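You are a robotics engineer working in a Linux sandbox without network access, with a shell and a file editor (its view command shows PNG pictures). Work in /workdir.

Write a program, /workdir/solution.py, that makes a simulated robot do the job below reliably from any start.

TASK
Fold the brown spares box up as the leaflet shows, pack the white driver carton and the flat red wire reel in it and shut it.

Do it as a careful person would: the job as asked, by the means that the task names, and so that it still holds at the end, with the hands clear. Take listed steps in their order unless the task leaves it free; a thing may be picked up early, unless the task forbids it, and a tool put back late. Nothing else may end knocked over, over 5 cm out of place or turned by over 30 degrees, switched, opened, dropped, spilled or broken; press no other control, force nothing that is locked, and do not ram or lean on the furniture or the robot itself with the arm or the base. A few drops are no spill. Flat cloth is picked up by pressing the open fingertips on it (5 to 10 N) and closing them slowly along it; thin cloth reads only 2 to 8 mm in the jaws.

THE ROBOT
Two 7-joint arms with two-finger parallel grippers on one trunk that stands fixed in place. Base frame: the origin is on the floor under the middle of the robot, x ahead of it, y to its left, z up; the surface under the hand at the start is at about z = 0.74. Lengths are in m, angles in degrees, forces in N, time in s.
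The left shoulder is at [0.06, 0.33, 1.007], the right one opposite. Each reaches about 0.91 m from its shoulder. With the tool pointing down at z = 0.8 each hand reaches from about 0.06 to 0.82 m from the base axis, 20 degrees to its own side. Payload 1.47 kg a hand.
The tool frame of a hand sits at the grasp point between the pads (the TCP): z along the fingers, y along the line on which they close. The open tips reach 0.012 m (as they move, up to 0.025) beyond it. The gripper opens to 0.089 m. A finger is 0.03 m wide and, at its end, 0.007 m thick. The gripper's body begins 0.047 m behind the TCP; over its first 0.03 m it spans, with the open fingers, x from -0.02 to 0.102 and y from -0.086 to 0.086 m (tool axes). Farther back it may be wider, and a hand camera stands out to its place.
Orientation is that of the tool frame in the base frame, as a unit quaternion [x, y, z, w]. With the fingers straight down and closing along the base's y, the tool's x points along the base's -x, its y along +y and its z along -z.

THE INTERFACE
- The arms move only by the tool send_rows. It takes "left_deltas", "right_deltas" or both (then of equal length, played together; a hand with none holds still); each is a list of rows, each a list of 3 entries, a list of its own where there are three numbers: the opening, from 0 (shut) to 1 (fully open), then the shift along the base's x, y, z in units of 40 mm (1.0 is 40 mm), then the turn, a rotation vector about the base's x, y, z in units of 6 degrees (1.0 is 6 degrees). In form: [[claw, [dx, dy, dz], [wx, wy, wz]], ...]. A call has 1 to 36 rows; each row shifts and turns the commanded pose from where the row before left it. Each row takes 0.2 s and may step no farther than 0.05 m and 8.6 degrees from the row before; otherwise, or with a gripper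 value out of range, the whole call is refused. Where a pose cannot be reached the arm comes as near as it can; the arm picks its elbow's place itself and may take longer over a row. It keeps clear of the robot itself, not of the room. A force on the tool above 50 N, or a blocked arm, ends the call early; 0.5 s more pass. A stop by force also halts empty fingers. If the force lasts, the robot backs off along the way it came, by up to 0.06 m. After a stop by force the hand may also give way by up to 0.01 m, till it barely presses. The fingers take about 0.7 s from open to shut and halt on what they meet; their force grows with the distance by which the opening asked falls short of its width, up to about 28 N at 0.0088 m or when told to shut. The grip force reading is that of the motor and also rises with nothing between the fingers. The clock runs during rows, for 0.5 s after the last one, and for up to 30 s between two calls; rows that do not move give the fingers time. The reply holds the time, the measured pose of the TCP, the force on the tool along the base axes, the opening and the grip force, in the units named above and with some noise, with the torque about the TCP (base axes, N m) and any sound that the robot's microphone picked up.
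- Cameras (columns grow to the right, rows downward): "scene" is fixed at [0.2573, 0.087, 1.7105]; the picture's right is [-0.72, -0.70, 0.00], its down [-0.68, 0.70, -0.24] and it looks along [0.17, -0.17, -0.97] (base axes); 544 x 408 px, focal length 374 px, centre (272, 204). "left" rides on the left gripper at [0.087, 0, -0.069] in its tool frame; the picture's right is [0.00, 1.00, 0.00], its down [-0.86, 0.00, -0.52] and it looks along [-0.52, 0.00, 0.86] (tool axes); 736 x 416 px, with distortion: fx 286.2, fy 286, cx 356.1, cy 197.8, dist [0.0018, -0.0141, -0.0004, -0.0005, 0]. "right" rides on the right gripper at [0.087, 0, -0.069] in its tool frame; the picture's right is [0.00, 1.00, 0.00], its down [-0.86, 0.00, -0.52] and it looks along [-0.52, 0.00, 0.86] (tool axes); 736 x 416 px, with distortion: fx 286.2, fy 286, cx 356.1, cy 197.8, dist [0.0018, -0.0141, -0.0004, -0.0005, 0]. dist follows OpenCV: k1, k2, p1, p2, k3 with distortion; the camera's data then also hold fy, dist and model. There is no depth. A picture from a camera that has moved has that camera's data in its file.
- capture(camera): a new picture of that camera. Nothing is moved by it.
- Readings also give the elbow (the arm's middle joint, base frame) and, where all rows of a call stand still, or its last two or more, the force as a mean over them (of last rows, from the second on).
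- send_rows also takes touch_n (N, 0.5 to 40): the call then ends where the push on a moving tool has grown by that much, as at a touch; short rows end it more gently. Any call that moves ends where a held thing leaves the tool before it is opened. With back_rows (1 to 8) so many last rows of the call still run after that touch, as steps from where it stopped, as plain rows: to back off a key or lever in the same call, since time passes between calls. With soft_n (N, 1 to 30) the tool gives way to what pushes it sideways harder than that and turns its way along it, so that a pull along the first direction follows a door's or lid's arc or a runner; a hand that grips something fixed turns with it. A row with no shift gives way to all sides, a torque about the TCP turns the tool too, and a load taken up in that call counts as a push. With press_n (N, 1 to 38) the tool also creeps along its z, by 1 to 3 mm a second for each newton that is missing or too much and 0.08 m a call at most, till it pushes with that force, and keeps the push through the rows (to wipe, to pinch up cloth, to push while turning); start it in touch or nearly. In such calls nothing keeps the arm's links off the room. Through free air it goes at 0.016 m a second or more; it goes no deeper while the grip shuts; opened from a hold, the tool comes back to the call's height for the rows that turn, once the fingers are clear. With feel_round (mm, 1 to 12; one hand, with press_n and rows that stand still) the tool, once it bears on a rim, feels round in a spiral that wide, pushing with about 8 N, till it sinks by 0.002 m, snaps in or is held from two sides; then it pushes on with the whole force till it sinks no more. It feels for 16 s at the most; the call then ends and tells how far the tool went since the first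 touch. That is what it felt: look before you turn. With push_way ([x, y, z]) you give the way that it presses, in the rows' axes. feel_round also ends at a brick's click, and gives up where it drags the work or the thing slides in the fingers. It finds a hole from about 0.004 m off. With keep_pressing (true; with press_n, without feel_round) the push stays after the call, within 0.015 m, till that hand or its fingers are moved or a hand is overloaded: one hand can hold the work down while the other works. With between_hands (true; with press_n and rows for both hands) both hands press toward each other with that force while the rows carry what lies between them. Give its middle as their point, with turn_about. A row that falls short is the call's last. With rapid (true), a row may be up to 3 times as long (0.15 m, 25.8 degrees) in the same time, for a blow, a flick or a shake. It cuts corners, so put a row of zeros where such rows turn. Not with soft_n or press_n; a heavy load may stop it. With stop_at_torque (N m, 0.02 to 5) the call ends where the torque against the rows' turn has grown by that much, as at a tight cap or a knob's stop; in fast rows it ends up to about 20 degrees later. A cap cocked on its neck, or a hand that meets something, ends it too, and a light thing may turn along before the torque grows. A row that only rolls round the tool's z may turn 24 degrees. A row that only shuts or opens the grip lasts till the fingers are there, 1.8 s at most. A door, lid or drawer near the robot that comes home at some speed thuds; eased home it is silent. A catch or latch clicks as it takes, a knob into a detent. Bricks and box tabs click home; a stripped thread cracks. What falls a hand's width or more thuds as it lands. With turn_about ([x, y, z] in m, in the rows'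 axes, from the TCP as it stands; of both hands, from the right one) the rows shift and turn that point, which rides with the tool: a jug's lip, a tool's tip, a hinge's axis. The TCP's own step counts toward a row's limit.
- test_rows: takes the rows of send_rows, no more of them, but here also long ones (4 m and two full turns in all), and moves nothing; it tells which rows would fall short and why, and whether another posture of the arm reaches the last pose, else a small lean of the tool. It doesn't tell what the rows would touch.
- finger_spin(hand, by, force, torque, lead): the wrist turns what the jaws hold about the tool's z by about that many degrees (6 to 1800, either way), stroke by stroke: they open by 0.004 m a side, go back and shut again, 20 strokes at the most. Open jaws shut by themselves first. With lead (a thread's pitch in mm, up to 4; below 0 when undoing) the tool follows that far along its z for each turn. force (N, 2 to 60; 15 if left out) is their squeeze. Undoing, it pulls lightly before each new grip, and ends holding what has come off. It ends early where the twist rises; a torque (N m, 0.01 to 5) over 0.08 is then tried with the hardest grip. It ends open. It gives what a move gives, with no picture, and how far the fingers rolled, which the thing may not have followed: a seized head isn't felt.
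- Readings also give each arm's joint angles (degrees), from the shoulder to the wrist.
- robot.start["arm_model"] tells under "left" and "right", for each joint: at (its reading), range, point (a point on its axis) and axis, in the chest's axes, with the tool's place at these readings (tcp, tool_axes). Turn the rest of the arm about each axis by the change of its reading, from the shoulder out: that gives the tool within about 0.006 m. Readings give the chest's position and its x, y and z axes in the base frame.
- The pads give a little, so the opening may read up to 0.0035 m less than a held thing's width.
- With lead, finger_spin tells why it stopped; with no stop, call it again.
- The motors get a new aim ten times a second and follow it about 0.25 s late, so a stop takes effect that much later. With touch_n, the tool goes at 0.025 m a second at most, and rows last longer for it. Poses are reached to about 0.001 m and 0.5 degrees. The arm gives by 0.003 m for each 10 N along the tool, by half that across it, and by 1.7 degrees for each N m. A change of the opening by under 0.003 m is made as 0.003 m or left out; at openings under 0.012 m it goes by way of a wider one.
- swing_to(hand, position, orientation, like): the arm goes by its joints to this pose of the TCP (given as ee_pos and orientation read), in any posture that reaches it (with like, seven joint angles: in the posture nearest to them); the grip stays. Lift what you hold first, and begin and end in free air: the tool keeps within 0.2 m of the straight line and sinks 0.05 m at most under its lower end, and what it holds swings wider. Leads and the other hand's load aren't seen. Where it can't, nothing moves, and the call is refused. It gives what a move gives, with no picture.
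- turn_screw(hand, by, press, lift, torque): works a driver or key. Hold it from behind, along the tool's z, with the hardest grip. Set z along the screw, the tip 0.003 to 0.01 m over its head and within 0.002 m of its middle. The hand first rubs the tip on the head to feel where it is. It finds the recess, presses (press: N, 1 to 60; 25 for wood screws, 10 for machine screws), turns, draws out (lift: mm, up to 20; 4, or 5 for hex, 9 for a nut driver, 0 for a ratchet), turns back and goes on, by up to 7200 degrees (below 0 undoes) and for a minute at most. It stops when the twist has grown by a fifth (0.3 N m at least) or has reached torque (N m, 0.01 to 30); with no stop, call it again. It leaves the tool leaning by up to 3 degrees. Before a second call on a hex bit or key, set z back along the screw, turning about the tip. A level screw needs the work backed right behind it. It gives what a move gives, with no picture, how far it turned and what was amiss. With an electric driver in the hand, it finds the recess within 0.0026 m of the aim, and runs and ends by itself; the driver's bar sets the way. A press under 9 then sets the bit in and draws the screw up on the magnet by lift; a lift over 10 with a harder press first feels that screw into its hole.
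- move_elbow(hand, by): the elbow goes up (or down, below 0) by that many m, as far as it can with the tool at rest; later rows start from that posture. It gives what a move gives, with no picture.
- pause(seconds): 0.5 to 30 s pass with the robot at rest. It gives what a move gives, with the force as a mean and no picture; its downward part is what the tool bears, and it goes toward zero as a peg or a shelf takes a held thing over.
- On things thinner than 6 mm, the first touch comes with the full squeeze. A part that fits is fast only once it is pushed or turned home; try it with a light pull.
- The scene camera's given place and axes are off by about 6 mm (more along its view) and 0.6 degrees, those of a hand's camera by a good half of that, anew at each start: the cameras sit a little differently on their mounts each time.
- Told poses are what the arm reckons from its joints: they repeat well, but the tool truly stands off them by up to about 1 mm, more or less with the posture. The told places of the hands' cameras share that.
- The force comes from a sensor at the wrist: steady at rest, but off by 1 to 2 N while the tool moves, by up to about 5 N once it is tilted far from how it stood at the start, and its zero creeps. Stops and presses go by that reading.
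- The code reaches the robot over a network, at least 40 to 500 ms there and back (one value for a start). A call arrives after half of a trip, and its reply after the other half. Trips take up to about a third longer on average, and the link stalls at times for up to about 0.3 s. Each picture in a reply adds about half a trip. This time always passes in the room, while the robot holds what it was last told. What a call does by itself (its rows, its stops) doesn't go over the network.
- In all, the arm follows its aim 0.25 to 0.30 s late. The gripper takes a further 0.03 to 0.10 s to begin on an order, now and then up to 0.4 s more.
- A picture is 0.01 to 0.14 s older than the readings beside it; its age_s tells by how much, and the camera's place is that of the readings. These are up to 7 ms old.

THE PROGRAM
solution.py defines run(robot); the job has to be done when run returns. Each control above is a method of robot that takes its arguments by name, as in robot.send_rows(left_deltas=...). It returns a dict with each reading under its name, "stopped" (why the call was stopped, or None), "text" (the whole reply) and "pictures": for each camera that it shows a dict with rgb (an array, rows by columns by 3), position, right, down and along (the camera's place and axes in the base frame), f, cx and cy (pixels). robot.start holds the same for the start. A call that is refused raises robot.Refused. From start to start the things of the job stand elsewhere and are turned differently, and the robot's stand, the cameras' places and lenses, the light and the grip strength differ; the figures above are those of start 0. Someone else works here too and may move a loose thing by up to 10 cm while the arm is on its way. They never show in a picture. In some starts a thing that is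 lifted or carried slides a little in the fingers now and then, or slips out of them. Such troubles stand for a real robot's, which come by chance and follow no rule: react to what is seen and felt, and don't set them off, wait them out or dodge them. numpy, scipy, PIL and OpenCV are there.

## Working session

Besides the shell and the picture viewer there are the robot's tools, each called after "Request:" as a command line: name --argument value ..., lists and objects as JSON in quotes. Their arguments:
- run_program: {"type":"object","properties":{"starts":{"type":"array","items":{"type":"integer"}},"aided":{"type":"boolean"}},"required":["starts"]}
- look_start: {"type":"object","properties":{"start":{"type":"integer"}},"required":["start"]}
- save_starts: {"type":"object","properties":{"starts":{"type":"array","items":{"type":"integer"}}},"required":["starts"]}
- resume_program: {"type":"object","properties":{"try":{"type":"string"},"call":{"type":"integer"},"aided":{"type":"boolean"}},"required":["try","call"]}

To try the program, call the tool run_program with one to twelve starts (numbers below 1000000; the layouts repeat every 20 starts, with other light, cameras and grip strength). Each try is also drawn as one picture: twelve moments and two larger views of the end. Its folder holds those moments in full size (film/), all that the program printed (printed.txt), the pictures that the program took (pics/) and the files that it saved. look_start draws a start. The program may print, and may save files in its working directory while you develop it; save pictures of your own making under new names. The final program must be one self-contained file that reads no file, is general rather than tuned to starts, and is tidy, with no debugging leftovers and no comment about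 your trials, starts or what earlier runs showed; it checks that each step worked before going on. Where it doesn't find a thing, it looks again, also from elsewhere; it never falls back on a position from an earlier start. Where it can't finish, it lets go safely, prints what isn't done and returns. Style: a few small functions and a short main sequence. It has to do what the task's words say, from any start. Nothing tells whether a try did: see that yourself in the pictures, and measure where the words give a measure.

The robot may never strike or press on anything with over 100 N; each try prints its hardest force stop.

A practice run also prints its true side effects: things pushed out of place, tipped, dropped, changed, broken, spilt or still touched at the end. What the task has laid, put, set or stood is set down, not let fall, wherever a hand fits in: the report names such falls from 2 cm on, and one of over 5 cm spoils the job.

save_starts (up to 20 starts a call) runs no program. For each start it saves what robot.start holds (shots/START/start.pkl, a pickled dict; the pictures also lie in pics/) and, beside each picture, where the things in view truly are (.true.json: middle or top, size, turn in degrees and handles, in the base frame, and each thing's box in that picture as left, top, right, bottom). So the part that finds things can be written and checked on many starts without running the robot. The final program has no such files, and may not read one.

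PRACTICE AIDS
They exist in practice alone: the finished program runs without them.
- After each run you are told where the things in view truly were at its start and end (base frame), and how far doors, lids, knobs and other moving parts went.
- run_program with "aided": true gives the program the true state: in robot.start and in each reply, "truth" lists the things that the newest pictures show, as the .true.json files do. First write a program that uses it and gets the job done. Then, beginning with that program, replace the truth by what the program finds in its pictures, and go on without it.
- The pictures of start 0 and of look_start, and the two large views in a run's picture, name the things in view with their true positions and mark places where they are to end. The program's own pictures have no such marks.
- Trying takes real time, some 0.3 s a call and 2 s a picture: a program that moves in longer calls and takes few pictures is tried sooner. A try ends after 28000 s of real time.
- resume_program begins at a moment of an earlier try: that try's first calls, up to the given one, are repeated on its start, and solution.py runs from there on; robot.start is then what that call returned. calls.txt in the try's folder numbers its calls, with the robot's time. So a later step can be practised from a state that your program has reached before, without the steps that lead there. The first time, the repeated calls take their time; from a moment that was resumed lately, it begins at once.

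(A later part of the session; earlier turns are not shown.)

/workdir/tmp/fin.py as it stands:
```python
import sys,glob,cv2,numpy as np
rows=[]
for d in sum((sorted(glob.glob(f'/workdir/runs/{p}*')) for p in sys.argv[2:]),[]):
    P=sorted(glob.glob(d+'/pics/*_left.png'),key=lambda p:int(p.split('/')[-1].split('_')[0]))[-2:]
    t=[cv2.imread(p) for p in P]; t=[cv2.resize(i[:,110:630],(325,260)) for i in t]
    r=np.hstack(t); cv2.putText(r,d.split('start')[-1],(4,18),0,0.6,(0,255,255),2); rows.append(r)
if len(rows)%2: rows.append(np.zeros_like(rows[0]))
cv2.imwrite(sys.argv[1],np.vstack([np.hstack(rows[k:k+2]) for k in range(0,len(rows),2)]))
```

Request:
run_program --starts '[7084,7105,7126,7147,7168,7189,7210,7231]'

```text
start 7084: the program ran to its end; ended at 1049 s after 529 calls; force stops 0; side effects: none; picture: runs/106_start7084/film.png
truly, at the start (base frame, m): brown spares box middle [0.458, -0.166, 0.741], turned -172.0 degrees; white driver carton middle [0.4, 0.123, 0.748], turned 112.0 degrees; brown spares box inside top [0.458, -0.167, 0.743], turned -172.0 degrees; flat red wire reel middle [0.503, 0.099, 0.748], turned -79.0 degrees; brown spares box right side middle [0.34, -0.182, 0.741], turned to -0.0 degrees (shut 90.0, open 0.0); brown spares box back wall middle [0.473, -0.269, 0.741], turned to -0.0 degrees (shut 90.0, open 0.0); brown spares box front wall middle [0.444, -0.062, 0.741], turned to -0.0 degrees (shut 90.0, open 0.0); brown spares box right back ear middle [0.354, -0.284, 0.741], turned to 0.0 degrees (shut 90.0, open 0.0); brown spares box inner wall middle [0.435, -0.002, 0.741], turned to -0.0 degrees (shut 90.0, open 0.0); brown spares box right front ear middle [0.326, -0.081, 0.741],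 turned to -0.0 degrees (shut 90.0, open 0.0); blue workshop t-shirt middle [0.628, 0.308, 0.784], its own corners (two of the hem, then the upper outer ends) [[0.722, 0.316, 0.744], [0.618, 0.289, 0.742], [0.708, 0.437, 0.752], [0.697, 0.248, 0.741]], the middle of its top edge [0.517, 0.34, 0.744], 12% lying open; brown spares box wall top middle [0.439, -0.032, 0.741], turned to -0.0 degrees (shut 90.0, open 0.0); brown spares box left side middle [0.576, -0.149, 0.741], turned to -0.0 degrees (shut 90.0, open 0.0); brown spares box left back ear middle [0.59, -0.251, 0.741], turned to 0.0 degrees (shut 90.0, open 0.0); brown spares box left front ear middle [0.562, -0.047, 0.741], turned to -0.0 degrees (shut 90.0, open 0.0); brown spares box lid middle [0.486, -0.367, 0.741], turned to 0.0 degrees (shut 90.0, open 0.0)
truly, at the end (base frame, m): brown spares box middle [0.398, 0.111, 0.741], turned 180.0 degrees; brown spares box wall top middle [0.398, 0.184, 0.797], turned to 89.4 degrees (shut 90.0, open 0.0); brown spares box lid middle [0.398, 0.104, 0.797], turned to 92.2 degrees (shut 90.0, open 0.0); brown spares box lid flap middle [0.398, 0.176, 0.774], turned to 87.5 degrees (shut 90.0, open 0.0); brown spares box inner wall middle [0.398, 0.18, 0.769], turned to 89.9 degrees (shut 90.0, open 0.0); brown spares box front wall middle [0.398, 0.188, 0.769], turned to 89.5 degrees (shut 90.0, open 0.0); brown spares box left lid wing middle [0.486, 0.107, 0.776], turned to 88.0 degrees (shut 90.0, open 0.0); brown spares box right lid wing middle [0.31, 0.107, 0.776], turned to 88.0 degrees (shut 90.0, open 0.0); brown spares box left side middle [0.49, 0.111, 0.769], turned to 89.3 degrees (shut 90.0, open 0.0); brown spares box right side middle [0.306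, 0.111, 0.769], turned to 89.3 degrees (shut 90.0, open 0.0); brown spares box back wall middle [0.398, 0.033, 0.769], turned to 87.7 degrees (shut 90.0, open 0.0); brown spares box left back ear middle [0.46, 0.037, 0.769], turned to 89.5 degrees (shut 90.0, open 0.0); blue workshop t-shirt middle [0.628, 0.308, 0.784], its own corners (two of the hem, then the upper outer ends) [[0.722, 0.316, 0.744], [0.618, 0.289, 0.742], [0.708, 0.437, 0.752], [0.697, 0.248, 0.741]], the middle of its top edge [0.517, 0.34, 0.744], 12% lying open; box leaflet middle [0.724, -0.13, 0.873], turned -75.0 degrees
truly, parts that move: brown spares box right side turns from 90 (shut) to 0 (open) degrees: -0 at the start, -0 to 139.5 on the way, 89.3 at the end; brown spares box back wall turns from 90 (shut) to 0 (open) degrees: -0 at the start, -0.3 to 90.5 on the way, 87.7 at the end; brown spares box front wall turns from 90 (shut) to 0 (open) degrees: -0 at the start, -0 to 90.9 on the way, 89.5 at the end; brown spares box right back ear turns from 90 (shut) to 0 (open) degrees: 0 at the start, -9.9 to 164.5 on the way, 89.4 at the end; brown spares box inner wall turns from 90 (shut) to 0 (open) degrees: -0 at the start, -7.9 to 109.8 on the way, 89.9 at the end; brown spares box right front ear turns from 90 (shut) to 0 (open) degrees: -0 at the start, -9.9 to 163.1 on the way, 89.6 at the end; brown spares box wall top turns from 90 (shut) to 0 (open) degrees: -0 at the start, -0 to 112.1 on the way, 89.4 at the end; brown spares box left side turns from 90 (shut) to 0 (open) degrees: -0 at the start, -0 to 141.2 on the way, 89.3 at the end
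The box is folded, packed and shut.

start 7105: the program ran to its end; ended at 1041 s after 543 calls; force stops 0; side effects: none; picture: runs/106_start7105/film.png
truly, at the start (base frame, m): brown spares box middle [0.4, -0.166, 0.741], turned -177.0 degrees; white driver carton middle [0.301, 0.095, 0.748], turned 130.0 degrees; brown spares box inside top [0.4, -0.168, 0.743], turned -177.0 degrees; flat red wire reel middle [0.426, 0.161, 0.748], turned -89.0 degrees; brown spares box left lid wing middle [0.52, -0.366, 0.741], turned to 0.0 degrees (shut 90.0, open 0.0); brown spares box lid middle [0.412, -0.369, 0.741], turned to 0.0 degrees (shut 90.0, open 0.0); brown spares box back wall middle [0.406, -0.27, 0.741], turned to -0.0 degrees (shut 90.0, open 0.0); brown spares box left back ear middle [0.525, -0.262, 0.741], turned to 0.0 degrees (shut 90.0, open 0.0); brown spares box inner wall middle [0.391, -0.001, 0.741], turned to -0.0 degrees (shut 90.0, open 0.0); brown spares box lid flap middle [0.417, -0.463, 0.741], turned to 0.0 degrees (shut 90.0, open 0.0); brown spares box wall top middle [0.393, -0.031, 0.741], turned to -0.0 degrees (shut 90.0, open 0.0); brown spares box left front ear middle [0.514, -0.057, 0.741], turned to -0.0 degrees (shut 90.0, open 0.0); brown spares box right lid wing middle [0.304, -0.378, 0.741], turned to 0.0 degrees (shut 90.0, open 0.0); brown spares box front wall middle [0.395, -0.062, 0.741], turned to -0.0 degrees (shut 90.0, open 0.0); brown spares box left side middle [0.519, -0.159, 0.741], turned to -0.0 degrees (shut 90.0, open 0.0); brown spares box right back ear middle [0.287, -0.275, 0.741], turned to 0.0 degrees (shut 90.0, open 0.0)
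truly, at the end (base frame, m): brown spares box middle [0.38, 0.109, 0.741], turned -180.0 degrees; brown spares box wall top middle [0.38, 0.183, 0.797], turned to 89.3 degrees (shut 90.0, open 0.0); brown spares box lid middle [0.38, 0.102, 0.796], turned to 92.4 degrees (shut 90.0, open 0.0); brown spares box lid flap middle [0.38, 0.174, 0.773], turned to 87.3 degrees (shut 90.0, open 0.0); brown spares box inner wall middle [0.38, 0.179, 0.769], turned to 89.9 degrees (shut 90.0, open 0.0); brown spares box front wall middle [0.38, 0.186, 0.769], turned to 89.5 degrees (shut 90.0, open 0.0); brown spares box left lid wing middle [0.468, 0.106, 0.775], turned to 88.0 degrees (shut 90.0, open 0.0); brown spares box right lid wing middle [0.293, 0.105, 0.775], turned to 88.0 degrees (shut 90.0, open 0.0); brown spares box left side middle [0.472, 0.11, 0.769], turned to 89.3 degrees (shut 90.0, open 0.0); brown spares box right side middle [0.288, 0.109, 0.769], turned to 89.3 degrees (shut 90.0, open 0.0); brown spares box back wall middle [0.381, 0.032, 0.769], turned to 87.7 degrees (shut 90.0, open 0.0); brown spares box left back ear middle [0.443, 0.036, 0.769], turned to 89.5 degrees (shut 90.0, open 0.0); blue workshop t-shirt middle [0.578, 0.358, 0.784], its own corners (two of the hem, then the upper outer ends) [[0.672, 0.366, 0.744], [0.568, 0.339, 0.742], [0.658, 0.487, 0.752], [0.647, 0.298, 0.741]], the middle of its top edge [0.467, 0.39, 0.744], 12% lying open; box leaflet middle [0.689, -0.05, 0.873], turned -78.0 degrees
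truly, parts that move: brown spares box left lid wing turns from 90 (shut) to 0 (open) degrees: 0 at the start, 0 to 166 on the way, 88 at the end; brown spares box lid turns from 90 (shut) to 0 (open) degrees: 0 at the start, -0.4 to 92.4 on the way, 92.4 at the end; brown spares box back wall turns from 90 (shut) to 0 (open) degrees: -0 at the start, -0.4 to 90.5 on the way, 87.7 at the end; brown spares box left back ear turns from 90 (shut) to 0 (open) degrees: 0 at the start, -14.1 to 158.3 on the way, 89.5 at the end; brown spares box inner wall turns from 90 (shut) to 0 (open) degrees: -0 at the start, -8.1 to 108.5 on the way, 89.9 at the end; brown spares box lid flap turns from 90 (shut) to 0 (open) degrees: 0 at the start, 0 to 115.7 on the way, 87.3 at the end; brown spares box wall top turns from 90 (shut) to 0 (open) degrees: -0 at the start, -0 to 112.7 on the way, 89.3 at the end; brown spares box left front ear turns from 90 (shut) to 0 (open) degrees: -0 at the start, -14.1 to 166.8 on the way, 89.6 at the end
The box is folded, packed and shut.

start 7126: the program ran to its end; ended at 1201 s after 529 calls; force stops 0; side effects: none; picture: runs/106_start7126/film.png
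truly, at the start (base frame, m): brown spares box middle [0.413, -0.108, 0.741], turned 160.0 degrees; white driver carton middle [0.335, 0.16, 0.748], turned 133.0 degrees; brown spares box inside top [0.412, -0.11, 0.743], turned 160.0 degrees; flat red wire reel middle [0.447, 0.158, 0.748], turned -82.0 degrees; brown spares box back wall middle [0.378, -0.207, 0.741], turned to -0.0 degrees (shut 90.0, open 0.0); brown spares box left back ear middle [0.491, -0.245, 0.741], turned to 0.0 degrees (shut 90.0, open 0.0); brown spares box left side middle [0.525, -0.148, 0.741], turned to -0.0 degrees (shut 90.0, open 0.0); brown spares box inner wall middle [0.468, 0.048, 0.741], turned to -0.0 degrees (shut 90.0, open 0.0); brown spares box lid middle [0.345, -0.3, 0.741], turned to 0.0 degrees (shut 90.0, open 0.0); box leaflet middle [0.684, -0.089, 0.873], turned -90.0 degrees; blue workshop t-shirt middle [0.578, 0.358, 0.784], its own corners (two of the hem, then the upper outer ends) [[0.672, 0.366, 0.744], [0.568, 0.339, 0.742], [0.658, 0.487, 0.752], [0.647, 0.298, 0.741]], the middle of its top edge [0.467, 0.39, 0.744], 12% lying open; brown spares box right back ear middle [0.266, -0.165, 0.741], turned to 0.0 degrees (shut 90.0, open 0.0); brown spares box left lid wing middle [0.445, -0.339, 0.741], turned to 0.0 degrees (shut 90.0, open 0.0); brown spares box right side middle [0.301, -0.068, 0.741], turned to -0.0 degrees (shut 90.0, open 0.0); brown spares box front wall middle [0.448, -0.01, 0.741], turned to -0.0 degrees (shut 90.0, open 0.0); brown spares box wall top middle [0.458, 0.019, 0.741], turned to -0.0 degrees (shut 90.0, open 0.0)
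truly, at the end (base frame, m): brown spares box middle [0.398, 0.11, 0.741], turned -179.0 degrees; brown spares box wall top middle [0.396, 0.184, 0.797], turned to 89.5 degrees (shut 90.0, open 0.0); brown spares box lid middle [0.398, 0.103, 0.795], turned to 93.2 degrees (shut 90.0, open 0.0); brown spares box lid flap middle [0.396, 0.176, 0.771], turned to 86.6 degrees (shut 90.0, open 0.0); brown spares box inner wall middle [0.396, 0.18, 0.769], turned to 89.7 degrees (shut 90.0, open 0.0); brown spares box front wall middle [0.396, 0.187, 0.769], turned to 89.5 degrees (shut 90.0, open 0.0); brown spares box right lid wing middle [0.31, 0.105, 0.774], turned to 88.1 degrees (shut 90.0, open 0.0); brown spares box left lid wing middle [0.485, 0.108, 0.774], turned to 88.1 degrees (shut 90.0, open 0.0); brown spares box right side middle [0.306, 0.109, 0.769], turned to 89.4 degrees (shut 90.0, open 0.0); brown spares box left side middle [0.489, 0.112, 0.769], turned to 89.4 degrees (shut 90.0, open 0.0); brown spares box back wall middle [0.399, 0.033, 0.769], turned to 87.8 degrees (shut 90.0, open 0.0); brown spares box left back ear middle [0.461, 0.038, 0.769], turned to 89.6 degrees (shut 90.0, open 0.0); blue workshop t-shirt middle [0.578, 0.357, 0.783], its own corners (two of the hem, then the upper outer ends) [[0.672, 0.366, 0.744], [0.568, 0.339, 0.742], [0.658, 0.487, 0.752], [0.647, 0.298, 0.741]], the middle of its top edge [0.467, 0.39, 0.744], 12% lying open; box leaflet middle [0.684, -0.089, 0.873], turned -90.0 degrees
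truly, parts that move: brown spares box back wall turns from 90 (shut) to 0 (open) degrees: -0 at the start, -0.1 to 90.5 on the way, 87.8 at the end; brown spares box left back ear turns from 90 (shut) to 0 (open) degrees: 0 at the start, -13.6 to 161.9 on the way, 89.6 at the end; brown spares box left side turns from 90 (shut) to 0 (open) degrees: -0 at the start, -0 to 141.3 on the way, 89.4 at the end; brown spares box inner wall turns from 90 (shut) to 0 (open) degrees: -0 at the start, -8.4 to 108.3 on the way, 89.7 at the end; brown spares box lid turns from 90 (shut) to 0 (open) degrees: 0 at the start, -0.4 to 93.2 on the way, 93.2 at the end; brown spares box right back ear turns from 90 (shut) to 0 (open) degrees: 0 at the start, -11.4 to 161.8 on the way, 89.4 at the end; brown spares box left lid wing turns from 90 (shut) to 0 (open) degrees: 0 at the start, 0 to 162.6 on the way, 88.1 at the end; brown spares box right side turns from 90 (shut) to 0 (open) degrees: -0 at the start, -0 to 140.2 on the way, 89.4 at the end
The box is folded, packed and shut.

start 7147: the program ran to its end; ended at 1043 s after 543 calls; force stops 0; side effects: none; picture: runs/106_start7147/film.png
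truly, at the start (base frame, m): brown spares box middle [0.408, -0.169, 0.741], turned 164.0 degrees; white driver carton middle [0.329, 0.162, 0.748], turned 166.0 degrees; brown spares box inside top [0.408, -0.171, 0.743], turned 164.0 degrees; flat red wire reel middle [0.417, 0.16, 0.748], turned -88.0 degrees; brown spares box front wall middle [0.437, -0.069, 0.741], turned to -0.0 degrees (shut 90.0, open 0.0); box leaflet middle [0.675, -0.111, 0.873], turned -87.0 degrees; brown spares box left side middle [0.523, -0.202, 0.741], turned to -0.0 degrees (shut 90.0, open 0.0); brown spares box wall top middle [0.445, -0.039, 0.741], turned to -0.0 degrees (shut 90.0, open 0.0); brown spares box left front ear middle [0.551, -0.104, 0.741], turned to -0.0 degrees (shut 90.0, open 0.0); brown spares box back wall middle [0.38, -0.27, 0.741], turned to -0.0 degrees (shut 90.0, open 0.0); brown spares box right side middle [0.294, -0.137, 0.741], turned to -0.0 degrees (shut 90.0, open 0.0); brown spares box inner wall middle [0.454, -0.01, 0.741], turned to -0.0 degrees (shut 90.0, open 0.0); brown spares box left back ear middle [0.494, -0.301, 0.741], turned to 0.0 degrees (shut 90.0, open 0.0); brown spares box right front ear middle [0.322, -0.038, 0.741], turned to -0.0 degrees (shut 90.0, open 0.0); brown spares box right back ear middle [0.266, -0.235, 0.741], turned to 0.0 degrees (shut 90.0, open 0.0); brown spares box lid middle [0.352, -0.365, 0.741], turned to 0.0 degrees (shut 90.0, open 0.0)
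truly, at the end (base frame, m): brown spares box middle [0.372, 0.113, 0.741], turned 180.0 degrees; brown spares box wall top middle [0.372, 0.186, 0.797], turned to 88.6 degrees (shut 90.0, open 0.0); brown spares box lid middle [0.372, 0.106, 0.796], turned to 92.3 degrees (shut 90.0, open 0.0); brown spares box lid flap middle [0.372, 0.178, 0.773], turned to 87.4 degrees (shut 90.0, open 0.0); brown spares box inner wall middle [0.372, 0.183, 0.77], turned to 90.7 degrees (shut 90.0, open 0.0); brown spares box front wall middle [0.372, 0.19, 0.769], turned to 89.5 degrees (shut 90.0, open 0.0); brown spares box left lid wing middle [0.46, 0.109, 0.775], turned to 88.0 degrees (shut 90.0, open 0.0); brown spares box right lid wing middle [0.284, 0.109, 0.775], turned to 88.0 degrees (shut 90.0, open 0.0); brown spares box left side middle [0.464, 0.113, 0.769], turned to 89.3 degrees (shut 90.0, open 0.0); brown spares box right side middle [0.28, 0.113, 0.769], turned to 89.3 degrees (shut 90.0, open 0.0); brown spares box back wall middle [0.372, 0.035, 0.769], turned to 87.7 degrees (shut 90.0, open 0.0); brown spares box left back ear middle [0.434, 0.039, 0.769], turned to 89.5 degrees (shut 90.0, open 0.0); blue workshop t-shirt middle [0.578, 0.358, 0.784], its own corners (two of the hem, then the upper outer ends) [[0.672, 0.366, 0.744], [0.568, 0.339, 0.742], [0.658, 0.487, 0.752], [0.647, 0.298, 0.741]], the middle of its top edge [0.467, 0.39, 0.744], 12% lying open; box leaflet middle [0.676, -0.111, 0.873], turned -87.0 degrees
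truly, parts that move: brown spares box front wall turns from 90 (shut) to 0 (open) degrees: -0 at the start, -0 to 90.9 on the way, 89.5 at the end; brown spares box left side turns from 90 (shut) to 0 (open) degrees: -0 at the start, -0 to 141.4 on the way, 89.3 at the end; brown spares box wall top turns from 90 (shut) to 0 (open) degrees: -0 at the start, -0 to 110.6 on the way, 88.6 at the end; brown spares box left front ear turns from 90 (shut) to 0 (open) degrees: -0 at the start, -14 to 172 on the way, 89.6 at the end; brown spares box back wall turns from 90 (shut) to 0 (open) degrees: -0 at the start, -0.2 to 90.5 on the way, 87.7 at the end; brown spares box right side turns from 90 (shut) to 0 (open) degrees: -0 at the start, -0 to 140.4 on the way, 89.3 at the end; brown spares box inner wall turns from 90 (shut) to 0 (open) degrees: -0 at the start, -6.8 to 111.8 on the way, 90.7 at the end; brown spares box left back ear turns from 90 (shut) to 0 (open) degrees: 0 at the start, -13.9 to 161.1 on the way, 89.5 at the end
The box is folded, packed and shut.

start 7168: the program ran to its end; ended at 1095 s after 535 calls; force stops 0; side effects: none; picture: runs/106_start7168/film.png
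truly, at the start (base frame, m): brown spares box middle [0.418, -0.163, 0.741], turned -168.0 degrees; white driver carton middle [0.311, 0.187, 0.748], turned 74.0 degrees; brown spares box inside top [0.418, -0.165, 0.743], turned -168.0 degrees; flat red wire reel middle [0.412, 0.136, 0.748], turned -71.0 degrees; brown spares box back wall middle [0.439, -0.265, 0.741], turned to -0.0 degrees (shut 90.0, open 0.0); brown spares box left side middle [0.534, -0.138, 0.741], turned to -0.0 degrees (shut 90.0, open 0.0); brown spares box front wall middle [0.396, -0.061, 0.741], turned to -0.0 degrees (shut 90.0, open 0.0); brown spares box right side middle [0.301, -0.187, 0.741], turned to -0.0 degrees (shut 90.0, open 0.0); brown spares box left back ear middle [0.555, -0.239, 0.741], turned to 0.0 degrees (shut 90.0, open 0.0); brown spares box wall top middle [0.39, -0.031, 0.741], turned to -0.0 degrees (shut 90.0, open 0.0); box leaflet middle [0.679, -0.114, 0.873], turned -80.0 degrees; brown spares box right back ear middle [0.322, -0.288, 0.741], turned to 0.0 degrees (shut 90.0, open 0.0); brown spares box inner wall middle [0.384, -0.001, 0.741], turned to -0.0 degrees (shut 90.0, open 0.0); brown spares box left front ear middle [0.513, -0.038, 0.741], turned to -0.0 degrees (shut 90.0, open 0.0); brown spares box right front ear middle [0.28, -0.087, 0.741], turned to -0.0 degrees (shut 90.0, open 0.0); blue workshop t-shirt middle [0.578, 0.358, 0.784], its own corners (two of the hem, then the upper outer ends) [[0.672, 0.366, 0.744], [0.568, 0.339, 0.742], [0.658, 0.487, 0.752], [0.647, 0.298, 0.741]], the middle of its top edge [0.467, 0.39, 0.744], 12% lying open
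truly, at the end (base frame, m): brown spares box middle [0.374, 0.111, 0.741], turned 179.0 degrees; brown spares box wall top middle [0.375, 0.184, 0.797], turned to 89.5 degrees (shut 90.0, open 0.0); brown spares box lid middle [0.374, 0.103, 0.796], turned to 92.7 degrees (shut 90.0, open 0.0); brown spares box lid flap middle [0.375, 0.176, 0.772], turned to 87.1 degrees (shut 90.0, open 0.0); brown spares box inner wall middle [0.375, 0.18, 0.769], turned to 89.8 degrees (shut 90.0, open 0.0); brown spares box front wall middle [0.375, 0.187, 0.769], turned to 89.5 degrees (shut 90.0, open 0.0); brown spares box right lid wing middle [0.286, 0.108, 0.775], turned to 88.1 degrees (shut 90.0, open 0.0); brown spares box left lid wing middle [0.462, 0.106, 0.775], turned to 88.1 degrees (shut 90.0, open 0.0); brown spares box right side middle [0.282, 0.112, 0.769], turned to 89.3 degrees (shut 90.0, open 0.0); brown spares box left side middle [0.466, 0.11, 0.769], turned to 89.3 degrees (shut 90.0, open 0.0); brown spares box back wall middle [0.373, 0.033, 0.769], turned to 87.7 degrees (shut 90.0, open 0.0); brown spares box left back ear middle [0.436, 0.036, 0.769], turned to 89.5 degrees (shut 90.0, open 0.0); blue workshop t-shirt middle [0.578, 0.358, 0.784], its own corners (two of the hem, then the upper outer ends) [[0.672, 0.366, 0.744], [0.568, 0.339, 0.742], [0.658, 0.487, 0.752], [0.647, 0.298, 0.741]], the middle of its top edge [0.467, 0.39, 0.744], 12% lying open; box leaflet middle [0.679, -0.114, 0.873], turned -80.0 degrees
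truly, parts that move: brown spares box back wall turns from 90 (shut) to 0 (open) degrees: -0 at the start, -0.1 to 90.5 on the way, 87.7 at the end; brown spares box left side turns from 90 (shut) to 0 (open) degrees: -0 at the start, -0 to 141.6 on the way, 89.3 at the end; brown spares box front wall turns from 90 (shut) to 0 (open) degrees: -0 at the start, -0 to 90.8 on the way, 89.5 at the end; brown spares box right side turns from 90 (shut) to 0 (open) degrees: -0 at the start, -0 to 139.6 on the way, 89.3 at the end; brown spares box left back ear turns from 90 (shut) to 0 (open) degrees: 0 at the start, -14.3 to 160.6 on the way, 89.5 at the end; brown spares box wall top turns from 90 (shut) to 0 (open) degrees: -0 at the start, -0 to 113.9 on the way, 89.5 at the end; brown spares box right back ear turns from 90 (shut) to 0 (open) degrees: 0 at the start, -10 to 163.7 on the way, 89.4 at the end; brown spares box inner wall turns from 90 (shut) to 0 (open) degrees: -0 at the start, -7.7 to 109.1 on the way, 89.8 at the end
The box is folded, packed and shut.

start 7189: the program ran to its end; ended at 1318 s after 567 calls; force stops 0; side effects: none; picture: runs/106_start7189/film.png
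truly, at the start (base frame, m): brown spares box middle [0.452, -0.196, 0.741], turned -174.0 degrees; white driver carton middle [0.394, 0.1, 0.748], turned -145.0 degrees; brown spares box inside top [0.452, -0.198, 0.743], turned -174.0 degrees; flat red wire reel middle [0.51, 0.074, 0.748], turned -86.0 degrees; brown spares box inner wall middle [0.436, -0.032, 0.741], turned to -0.0 degrees (shut 90.0, open 0.0); brown spares box back wall middle [0.463, -0.3, 0.741], turned to -0.0 degrees (shut 90.0, open 0.0); brown spares box wall top middle [0.439, -0.062, 0.741], turned to -0.0 degrees (shut 90.0, open 0.0); blue workshop t-shirt middle [0.628, 0.308, 0.784], its own corners (two of the hem, then the upper outer ends) [[0.722, 0.316, 0.744], [0.618, 0.289, 0.742], [0.708, 0.437, 0.752], [0.697, 0.248, 0.741]], the middle of its top edge [0.517, 0.34, 0.744], 12% lying open; brown spares box right back ear middle [0.344, -0.31, 0.741], turned to 0.0 degrees (shut 90.0, open 0.0); brown spares box left front ear middle [0.56, -0.082, 0.741], turned to -0.0 degrees (shut 90.0, open 0.0); brown spares box right side middle [0.334, -0.208, 0.741], turned to -0.0 degrees (shut 90.0, open 0.0); brown spares box front wall middle [0.442, -0.093, 0.741], turned to -0.0 degrees (shut 90.0, open 0.0); brown spares box lid middle [0.473, -0.399, 0.741], turned to 0.0 degrees (shut 90.0, open 0.0); brown spares box left back ear middle [0.581, -0.286, 0.741], turned to 0.0 degrees (shut 90.0, open 0.0); brown spares box left side middle [0.571, -0.184, 0.741], turned to -0.0 degrees (shut 90.0, open 0.0); brown spares box right lid wing middle [0.366, -0.413, 0.741], turned to 0.0 degrees (shut 90.0, open 0.0)
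truly, at the end (base frame, m): brown spares box middle [0.444, 0.112, 0.741], turned -179.0 degrees; brown spares box wall top middle [0.443, 0.185, 0.797], turned to 88.2 degrees (shut 90.0, open 0.0); brown spares box lid middle [0.444, 0.104, 0.797], turned to 91.9 degrees (shut 90.0, open 0.0); brown spares box lid flap middle [0.443, 0.177, 0.774], turned to 87.8 degrees (shut 90.0, open 0.0); brown spares box inner wall middle [0.443, 0.181, 0.77], turned to 91.0 degrees (shut 90.0, open 0.0); brown spares box front wall middle [0.443, 0.188, 0.769], turned to 89.5 degrees (shut 90.0, open 0.0); brown spares box left lid wing middle [0.532, 0.109, 0.776], turned to 88.0 degrees (shut 90.0, open 0.0); brown spares box right lid wing middle [0.357, 0.107, 0.776], turned to 88.0 degrees (shut 90.0, open 0.0); brown spares box left side middle [0.536, 0.113, 0.769], turned to 89.2 degrees (shut 90.0, open 0.0); brown spares box right side middle [0.352, 0.11, 0.769], turned to 89.2 degrees (shut 90.0, open 0.0); brown spares box back wall middle [0.445, 0.034, 0.769], turned to 87.7 degrees (shut 90.0, open 0.0); blue workshop t-shirt middle [0.628, 0.308, 0.783], its own corners (two of the hem, then the upper outer ends) [[0.722, 0.316, 0.744], [0.618, 0.289, 0.742], [0.708, 0.437, 0.752], [0.697, 0.248, 0.741]], the middle of its top edge [0.517, 0.34, 0.744], 12% lying open; box leaflet middle [0.732, -0.152, 0.873], turned -91.0 degrees
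truly, parts that move: brown spares box inner wall turns from 90 (shut) to 0 (open) degrees: -0 at the start, -7.6 to 109.1 on the way, 91 at the end; brown spares box back wall turns from 90 (shut) to 0 (open) degrees: -0 at the start, -0.3 to 90.5 on the way, 87.7 at the end; brown spares box wall top turns from 90 (shut) to 0 (open) degrees: -0 at the start, -0 to 111.4 on the way, 88.2 at the end; brown spares box right back ear turns from 90 (shut) to 0 (open) degrees: 0 at the start, -10.4 to 161.2 on the way, 89.4 at the end; brown spares box left front ear turns from 90 (shut) to 0 (open) degrees: -0 at the start, -12.1 to 163.5 on the way, 89.6 at the end; brown spares box right side turns from 90 (shut) to 0 (open) degrees: -0 at the start, -0 to 139.7 on the way, 89.2 at the end; brown spares box front wall turns from 90 (shut) to 0 (open) degrees: -0 at the start, -0 to 90.9 on the way, 89.5 at the end; brown spares box lid turns from 90 (shut) to 0 (open) degrees: 0 at the start, -0.4 to 91.9 on the way, 91.9 at the end
The box is folded, packed and shut.

start 7210: the program ran to its end; ended at 1053 s after 555 calls; force stops 0; side effects: none; picture: runs/106_start7210/film.png
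truly, at the start (base frame, m): brown spares box middle [0.415, -0.068, 0.741], turned 177.0 degrees; white driver carton middle [0.332, 0.226, 0.748], turned -3.0 degrees; brown spares box inside top [0.415, -0.07, 0.743], turned 177.0 degrees; flat red wire reel middle [0.435, 0.183, 0.748], turned -95.0 degrees; brown spares box back wall middle [0.409, -0.172, 0.741], turned to -0.0 degrees (shut 90.0, open 0.0); brown spares box left back ear middle [0.528, -0.178, 0.741], turned to 0.0 degrees (shut 90.0, open 0.0); brown spares box lid middle [0.403, -0.271, 0.741], turned to 0.0 degrees (shut 90.0, open 0.0); brown spares box left lid wing middle [0.511, -0.281, 0.741], turned to 0.0 degrees (shut 90.0, open 0.0); brown spares box right back ear middle [0.29, -0.164, 0.741], turned to 0.0 degrees (shut 90.0, open 0.0); brown spares box left side middle [0.534, -0.075, 0.741], turned to -0.0 degrees (shut 90.0, open 0.0); brown spares box right lid wing middle [0.295, -0.268, 0.741], turned to 0.0 degrees (shut 90.0, open 0.0); box leaflet middle [0.682, -0.064, 0.873], turned -100.0 degrees; brown spares box right side middle [0.296, -0.061, 0.741], turned to -0.0 degrees (shut 90.0, open 0.0); brown spares box lid flap middle [0.398, -0.365, 0.741], turned to 0.0 degrees (shut 90.0, open 0.0); brown spares box front wall middle [0.421, 0.036, 0.741], turned to -0.0 degrees (shut 90.0, open 0.0); brown spares box inner wall middle [0.425, 0.097, 0.741], turned to -0.0 degrees (shut 90.0, open 0.0)
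truly, at the end (base frame, m): brown spares box middle [0.402, 0.109, 0.741], turned -180.0 degrees; brown spares box wall top middle [0.401, 0.182, 0.797], turned to 88.5 degrees (shut 90.0, open 0.0); brown spares box lid middle [0.402, 0.102, 0.796], turned to 92.8 degrees (shut 90.0, open 0.0); brown spares box lid flap middle [0.401, 0.174, 0.772], turned to 87.0 degrees (shut 90.0, open 0.0); brown spares box inner wall middle [0.401, 0.179, 0.77], turned to 90.8 degrees (shut 90.0, open 0.0); brown spares box front wall middle [0.401, 0.186, 0.769], turned to 89.5 degrees (shut 90.0, open 0.0); brown spares box left lid wing middle [0.489, 0.105, 0.775], turned to 88.1 degrees (shut 90.0, open 0.0); brown spares box right lid wing middle [0.314, 0.105, 0.775], turned to 88.1 degrees (shut 90.0, open 0.0); brown spares box left side middle [0.493, 0.109, 0.769], turned to 89.4 degrees (shut 90.0, open 0.0); brown spares box right side middle [0.31, 0.108, 0.769], turned to 89.4 degrees (shut 90.0, open 0.0); brown spares box back wall middle [0.402, 0.031, 0.769], turned to 87.7 degrees (shut 90.0, open 0.0); brown spares box left back ear middle [0.464, 0.036, 0.769], turned to 89.5 degrees (shut 90.0, open 0.0); blue workshop t-shirt middle [0.578, 0.407, 0.784], its own corners (two of the hem, then the upper outer ends) [[0.672, 0.416, 0.744], [0.568, 0.388, 0.742], [0.659, 0.536, 0.752], [0.647, 0.348, 0.741]], the middle of its top edge [0.468, 0.44, 0.744], 12% lying open; box leaflet middle [0.682, -0.064, 0.873], turned -100.0 degrees
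truly, parts that move: brown spares box back wall turns from 90 (shut) to 0 (open) degrees: -0 at the start, -0.3 to 90.5 on the way, 87.7 at the end; brown spares box left back ear turns from 90 (shut) to 0 (open) degrees: 0 at the start, -14.2 to 159.7 on the way, 89.5 at the end; brown spares box lid turns from 90 (shut) to 0 (open) degrees: 0 at the start, -0.4 to 92.8 on the way, 92.8 at the end; brown spares box left lid wing turns from 90 (shut) to 0 (open) degrees: 0 at the start, 0 to 164.3 on the way, 88.1 at the end; brown spares box right back ear turns from 90 (shut) to 0 (open) degrees: 0 at the start, -10.5 to 163.2 on the way, 89.5 at the end; brown spares box left side turns from 90 (shut) to 0 (open) degrees: -0 at the start, -0 to 141.6 on the way, 89.4 at the end; brown spares box right lid wing turns from 90 (shut) to 0 (open) degrees: 0 at the start, 0 to 162.4 on the way, 88.1 at the end; brown spares box right side turns from 90 (shut) to 0 (open) degrees: -0 at the start, -0 to 139.8 on the way, 89.4 at the end
The box is folded, packed and shut.

start 7231: the program ran to its end; ended at 1146 s after 544 calls; force stops 0; side effects: none; picture: runs/106_start7231/film.png
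truly, at the start (base frame, m): brown spares box middle [0.402, -0.114, 0.741], turned 155.0 degrees; white driver carton middle [0.301, 0.177, 0.748], turned -15.0 degrees; brown spares box inside top [0.401, -0.116, 0.743], turned 155.0 degrees; flat red wire reel middle [0.415, 0.142, 0.748], turned -90.0 degrees; brown spares box back wall middle [0.357, -0.208, 0.741], turned to -0.0 degrees (shut 90.0, open 0.0); brown spares box right side middle [0.294, -0.063, 0.741], turned to -0.0 degrees (shut 90.0, open 0.0); brown spares box right back ear middle [0.25, -0.156, 0.741], turned to 0.0 degrees (shut 90.0, open 0.0); brown spares box front wall middle [0.446, -0.02, 0.741], turned to -0.0 degrees (shut 90.0, open 0.0); brown spares box left side middle [0.51, -0.165, 0.741], turned to -0.0 degrees (shut 90.0, open 0.0); brown spares box right front ear middle [0.338, 0.03, 0.741], turned to -0.0 degrees (shut 90.0, open 0.0); brown spares box wall top middle [0.46, 0.008, 0.741], turned to -0.0 degrees (shut 90.0, open 0.0); blue workshop t-shirt middle [0.578, 0.358, 0.784], its own corners (two of the hem, then the upper outer ends) [[0.672, 0.366, 0.744], [0.568, 0.339, 0.742], [0.658, 0.487, 0.752], [0.647, 0.298, 0.741]], the middle of its top edge [0.467, 0.39, 0.744], 12% lying open; brown spares box left back ear middle [0.466, -0.258, 0.741], turned to 0.0 degrees (shut 90.0, open 0.0); brown spares box lid middle [0.315, -0.298, 0.741], turned to 0.0 degrees (shut 90.0, open 0.0); brown spares box inner wall middle [0.473, 0.036, 0.741], turned to -0.0 degrees (shut 90.0, open 0.0); brown spares box left front ear middle [0.553, -0.072, 0.741], turned to -0.0 degrees (shut 90.0, open 0.0)
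truly, at the end (base frame, m): brown spares box middle [0.406, 0.113, 0.741], turned -179.0 degrees; brown spares box wall top middle [0.405, 0.186, 0.797], turned to 88.3 degrees (shut 90.0, open 0.0); brown spares box lid middle [0.406, 0.106, 0.796], turned to 92.8 degrees (shut 90.0, open 0.0); brown spares box lid flap middle [0.406, 0.178, 0.772], turned to 87.0 degrees (shut 90.0, open 0.0); brown spares box inner wall middle [0.406, 0.183, 0.77], turned to 90.9 degrees (shut 90.0, open 0.0); brown spares box front wall middle [0.405, 0.19, 0.769], turned to 89.5 degrees (shut 90.0, open 0.0); brown spares box right lid wing middle [0.319, 0.108, 0.775], turned to 88.1 degrees (shut 90.0, open 0.0); brown spares box left lid wing middle [0.494, 0.11, 0.775], turned to 88.1 degrees (shut 90.0, open 0.0); brown spares box right side middle [0.314, 0.112, 0.769], turned to 89.4 degrees (shut 90.0, open 0.0); brown spares box left side middle [0.498, 0.114, 0.769], turned to 89.4 degrees (shut 90.0, open 0.0); brown spares box back wall middle [0.407, 0.035, 0.769], turned to 87.7 degrees (shut 90.0, open 0.0); brown spares box left back ear middle [0.469, 0.04, 0.769], turned to 89.6 degrees (shut 90.0, open 0.0); blue workshop t-shirt middle [0.578, 0.357, 0.783], its own corners (two of the hem, then the upper outer ends) [[0.672, 0.366, 0.744], [0.568, 0.339, 0.742], [0.658, 0.487, 0.752], [0.647, 0.298, 0.741]], the middle of its top edge [0.467, 0.39, 0.744], 12% lying open; box leaflet middle [0.672, -0.182, 0.873], turned -97.0 degrees
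truly, parts that move: brown spares box back wall turns from 90 (shut) to 0 (open) degrees: -0 at the start, -0.3 to 90.5 on the way, 87.7 at the end; brown spares box right side turns from 90 (shut) to 0 (open) degrees: -0 at the start, -0 to 140.6 on the way, 89.4 at the end; brown spares box right back ear turns from 90 (shut) to 0 (open) degrees: 0 at the start, -12.1 to 158.7 on the way, 89.5 at the end; brown spares box front wall turns from 90 (shut) to 0 (open) degrees: -0 at the start, -0 to 90.9 on the way, 89.5 at the end; brown spares box left side turns from 90 (shut) to 0 (open) degrees: -0 at the start, -0 to 140.9 on the way, 89.4 at the end; brown spares box right front ear turns from 90 (shut) to 0 (open) degrees: -0 at the start, -12.2 to 161.2 on the way, 89.6 at the end; brown spares box wall top turns from 90 (shut) to 0 (open) degrees: -0 at the start, -0 to 109.8 on the way, 88.3 at the end; brown spares box left back ear turns from 90 (shut) to 0 (open) degrees: 0 at the start, -12.8 to 162.7 on the way, 89.6 at the end
The box is folded, packed and shut.
```

```bash
cd /workdir && python3 tmp/fin.py tmp/fin106.png 105 106; cat runs/106_start*/printed.txt
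```

```text
The box is folded, packed and shut.
The box is folded, packed and shut.
The box is folded, packed and shut.
The box is folded, packed and shut.
The box is folded, packed and shut.
The box is folded, packed and shut.
The box is folded, packed and shut.
The box is folded, packed and shut.
```

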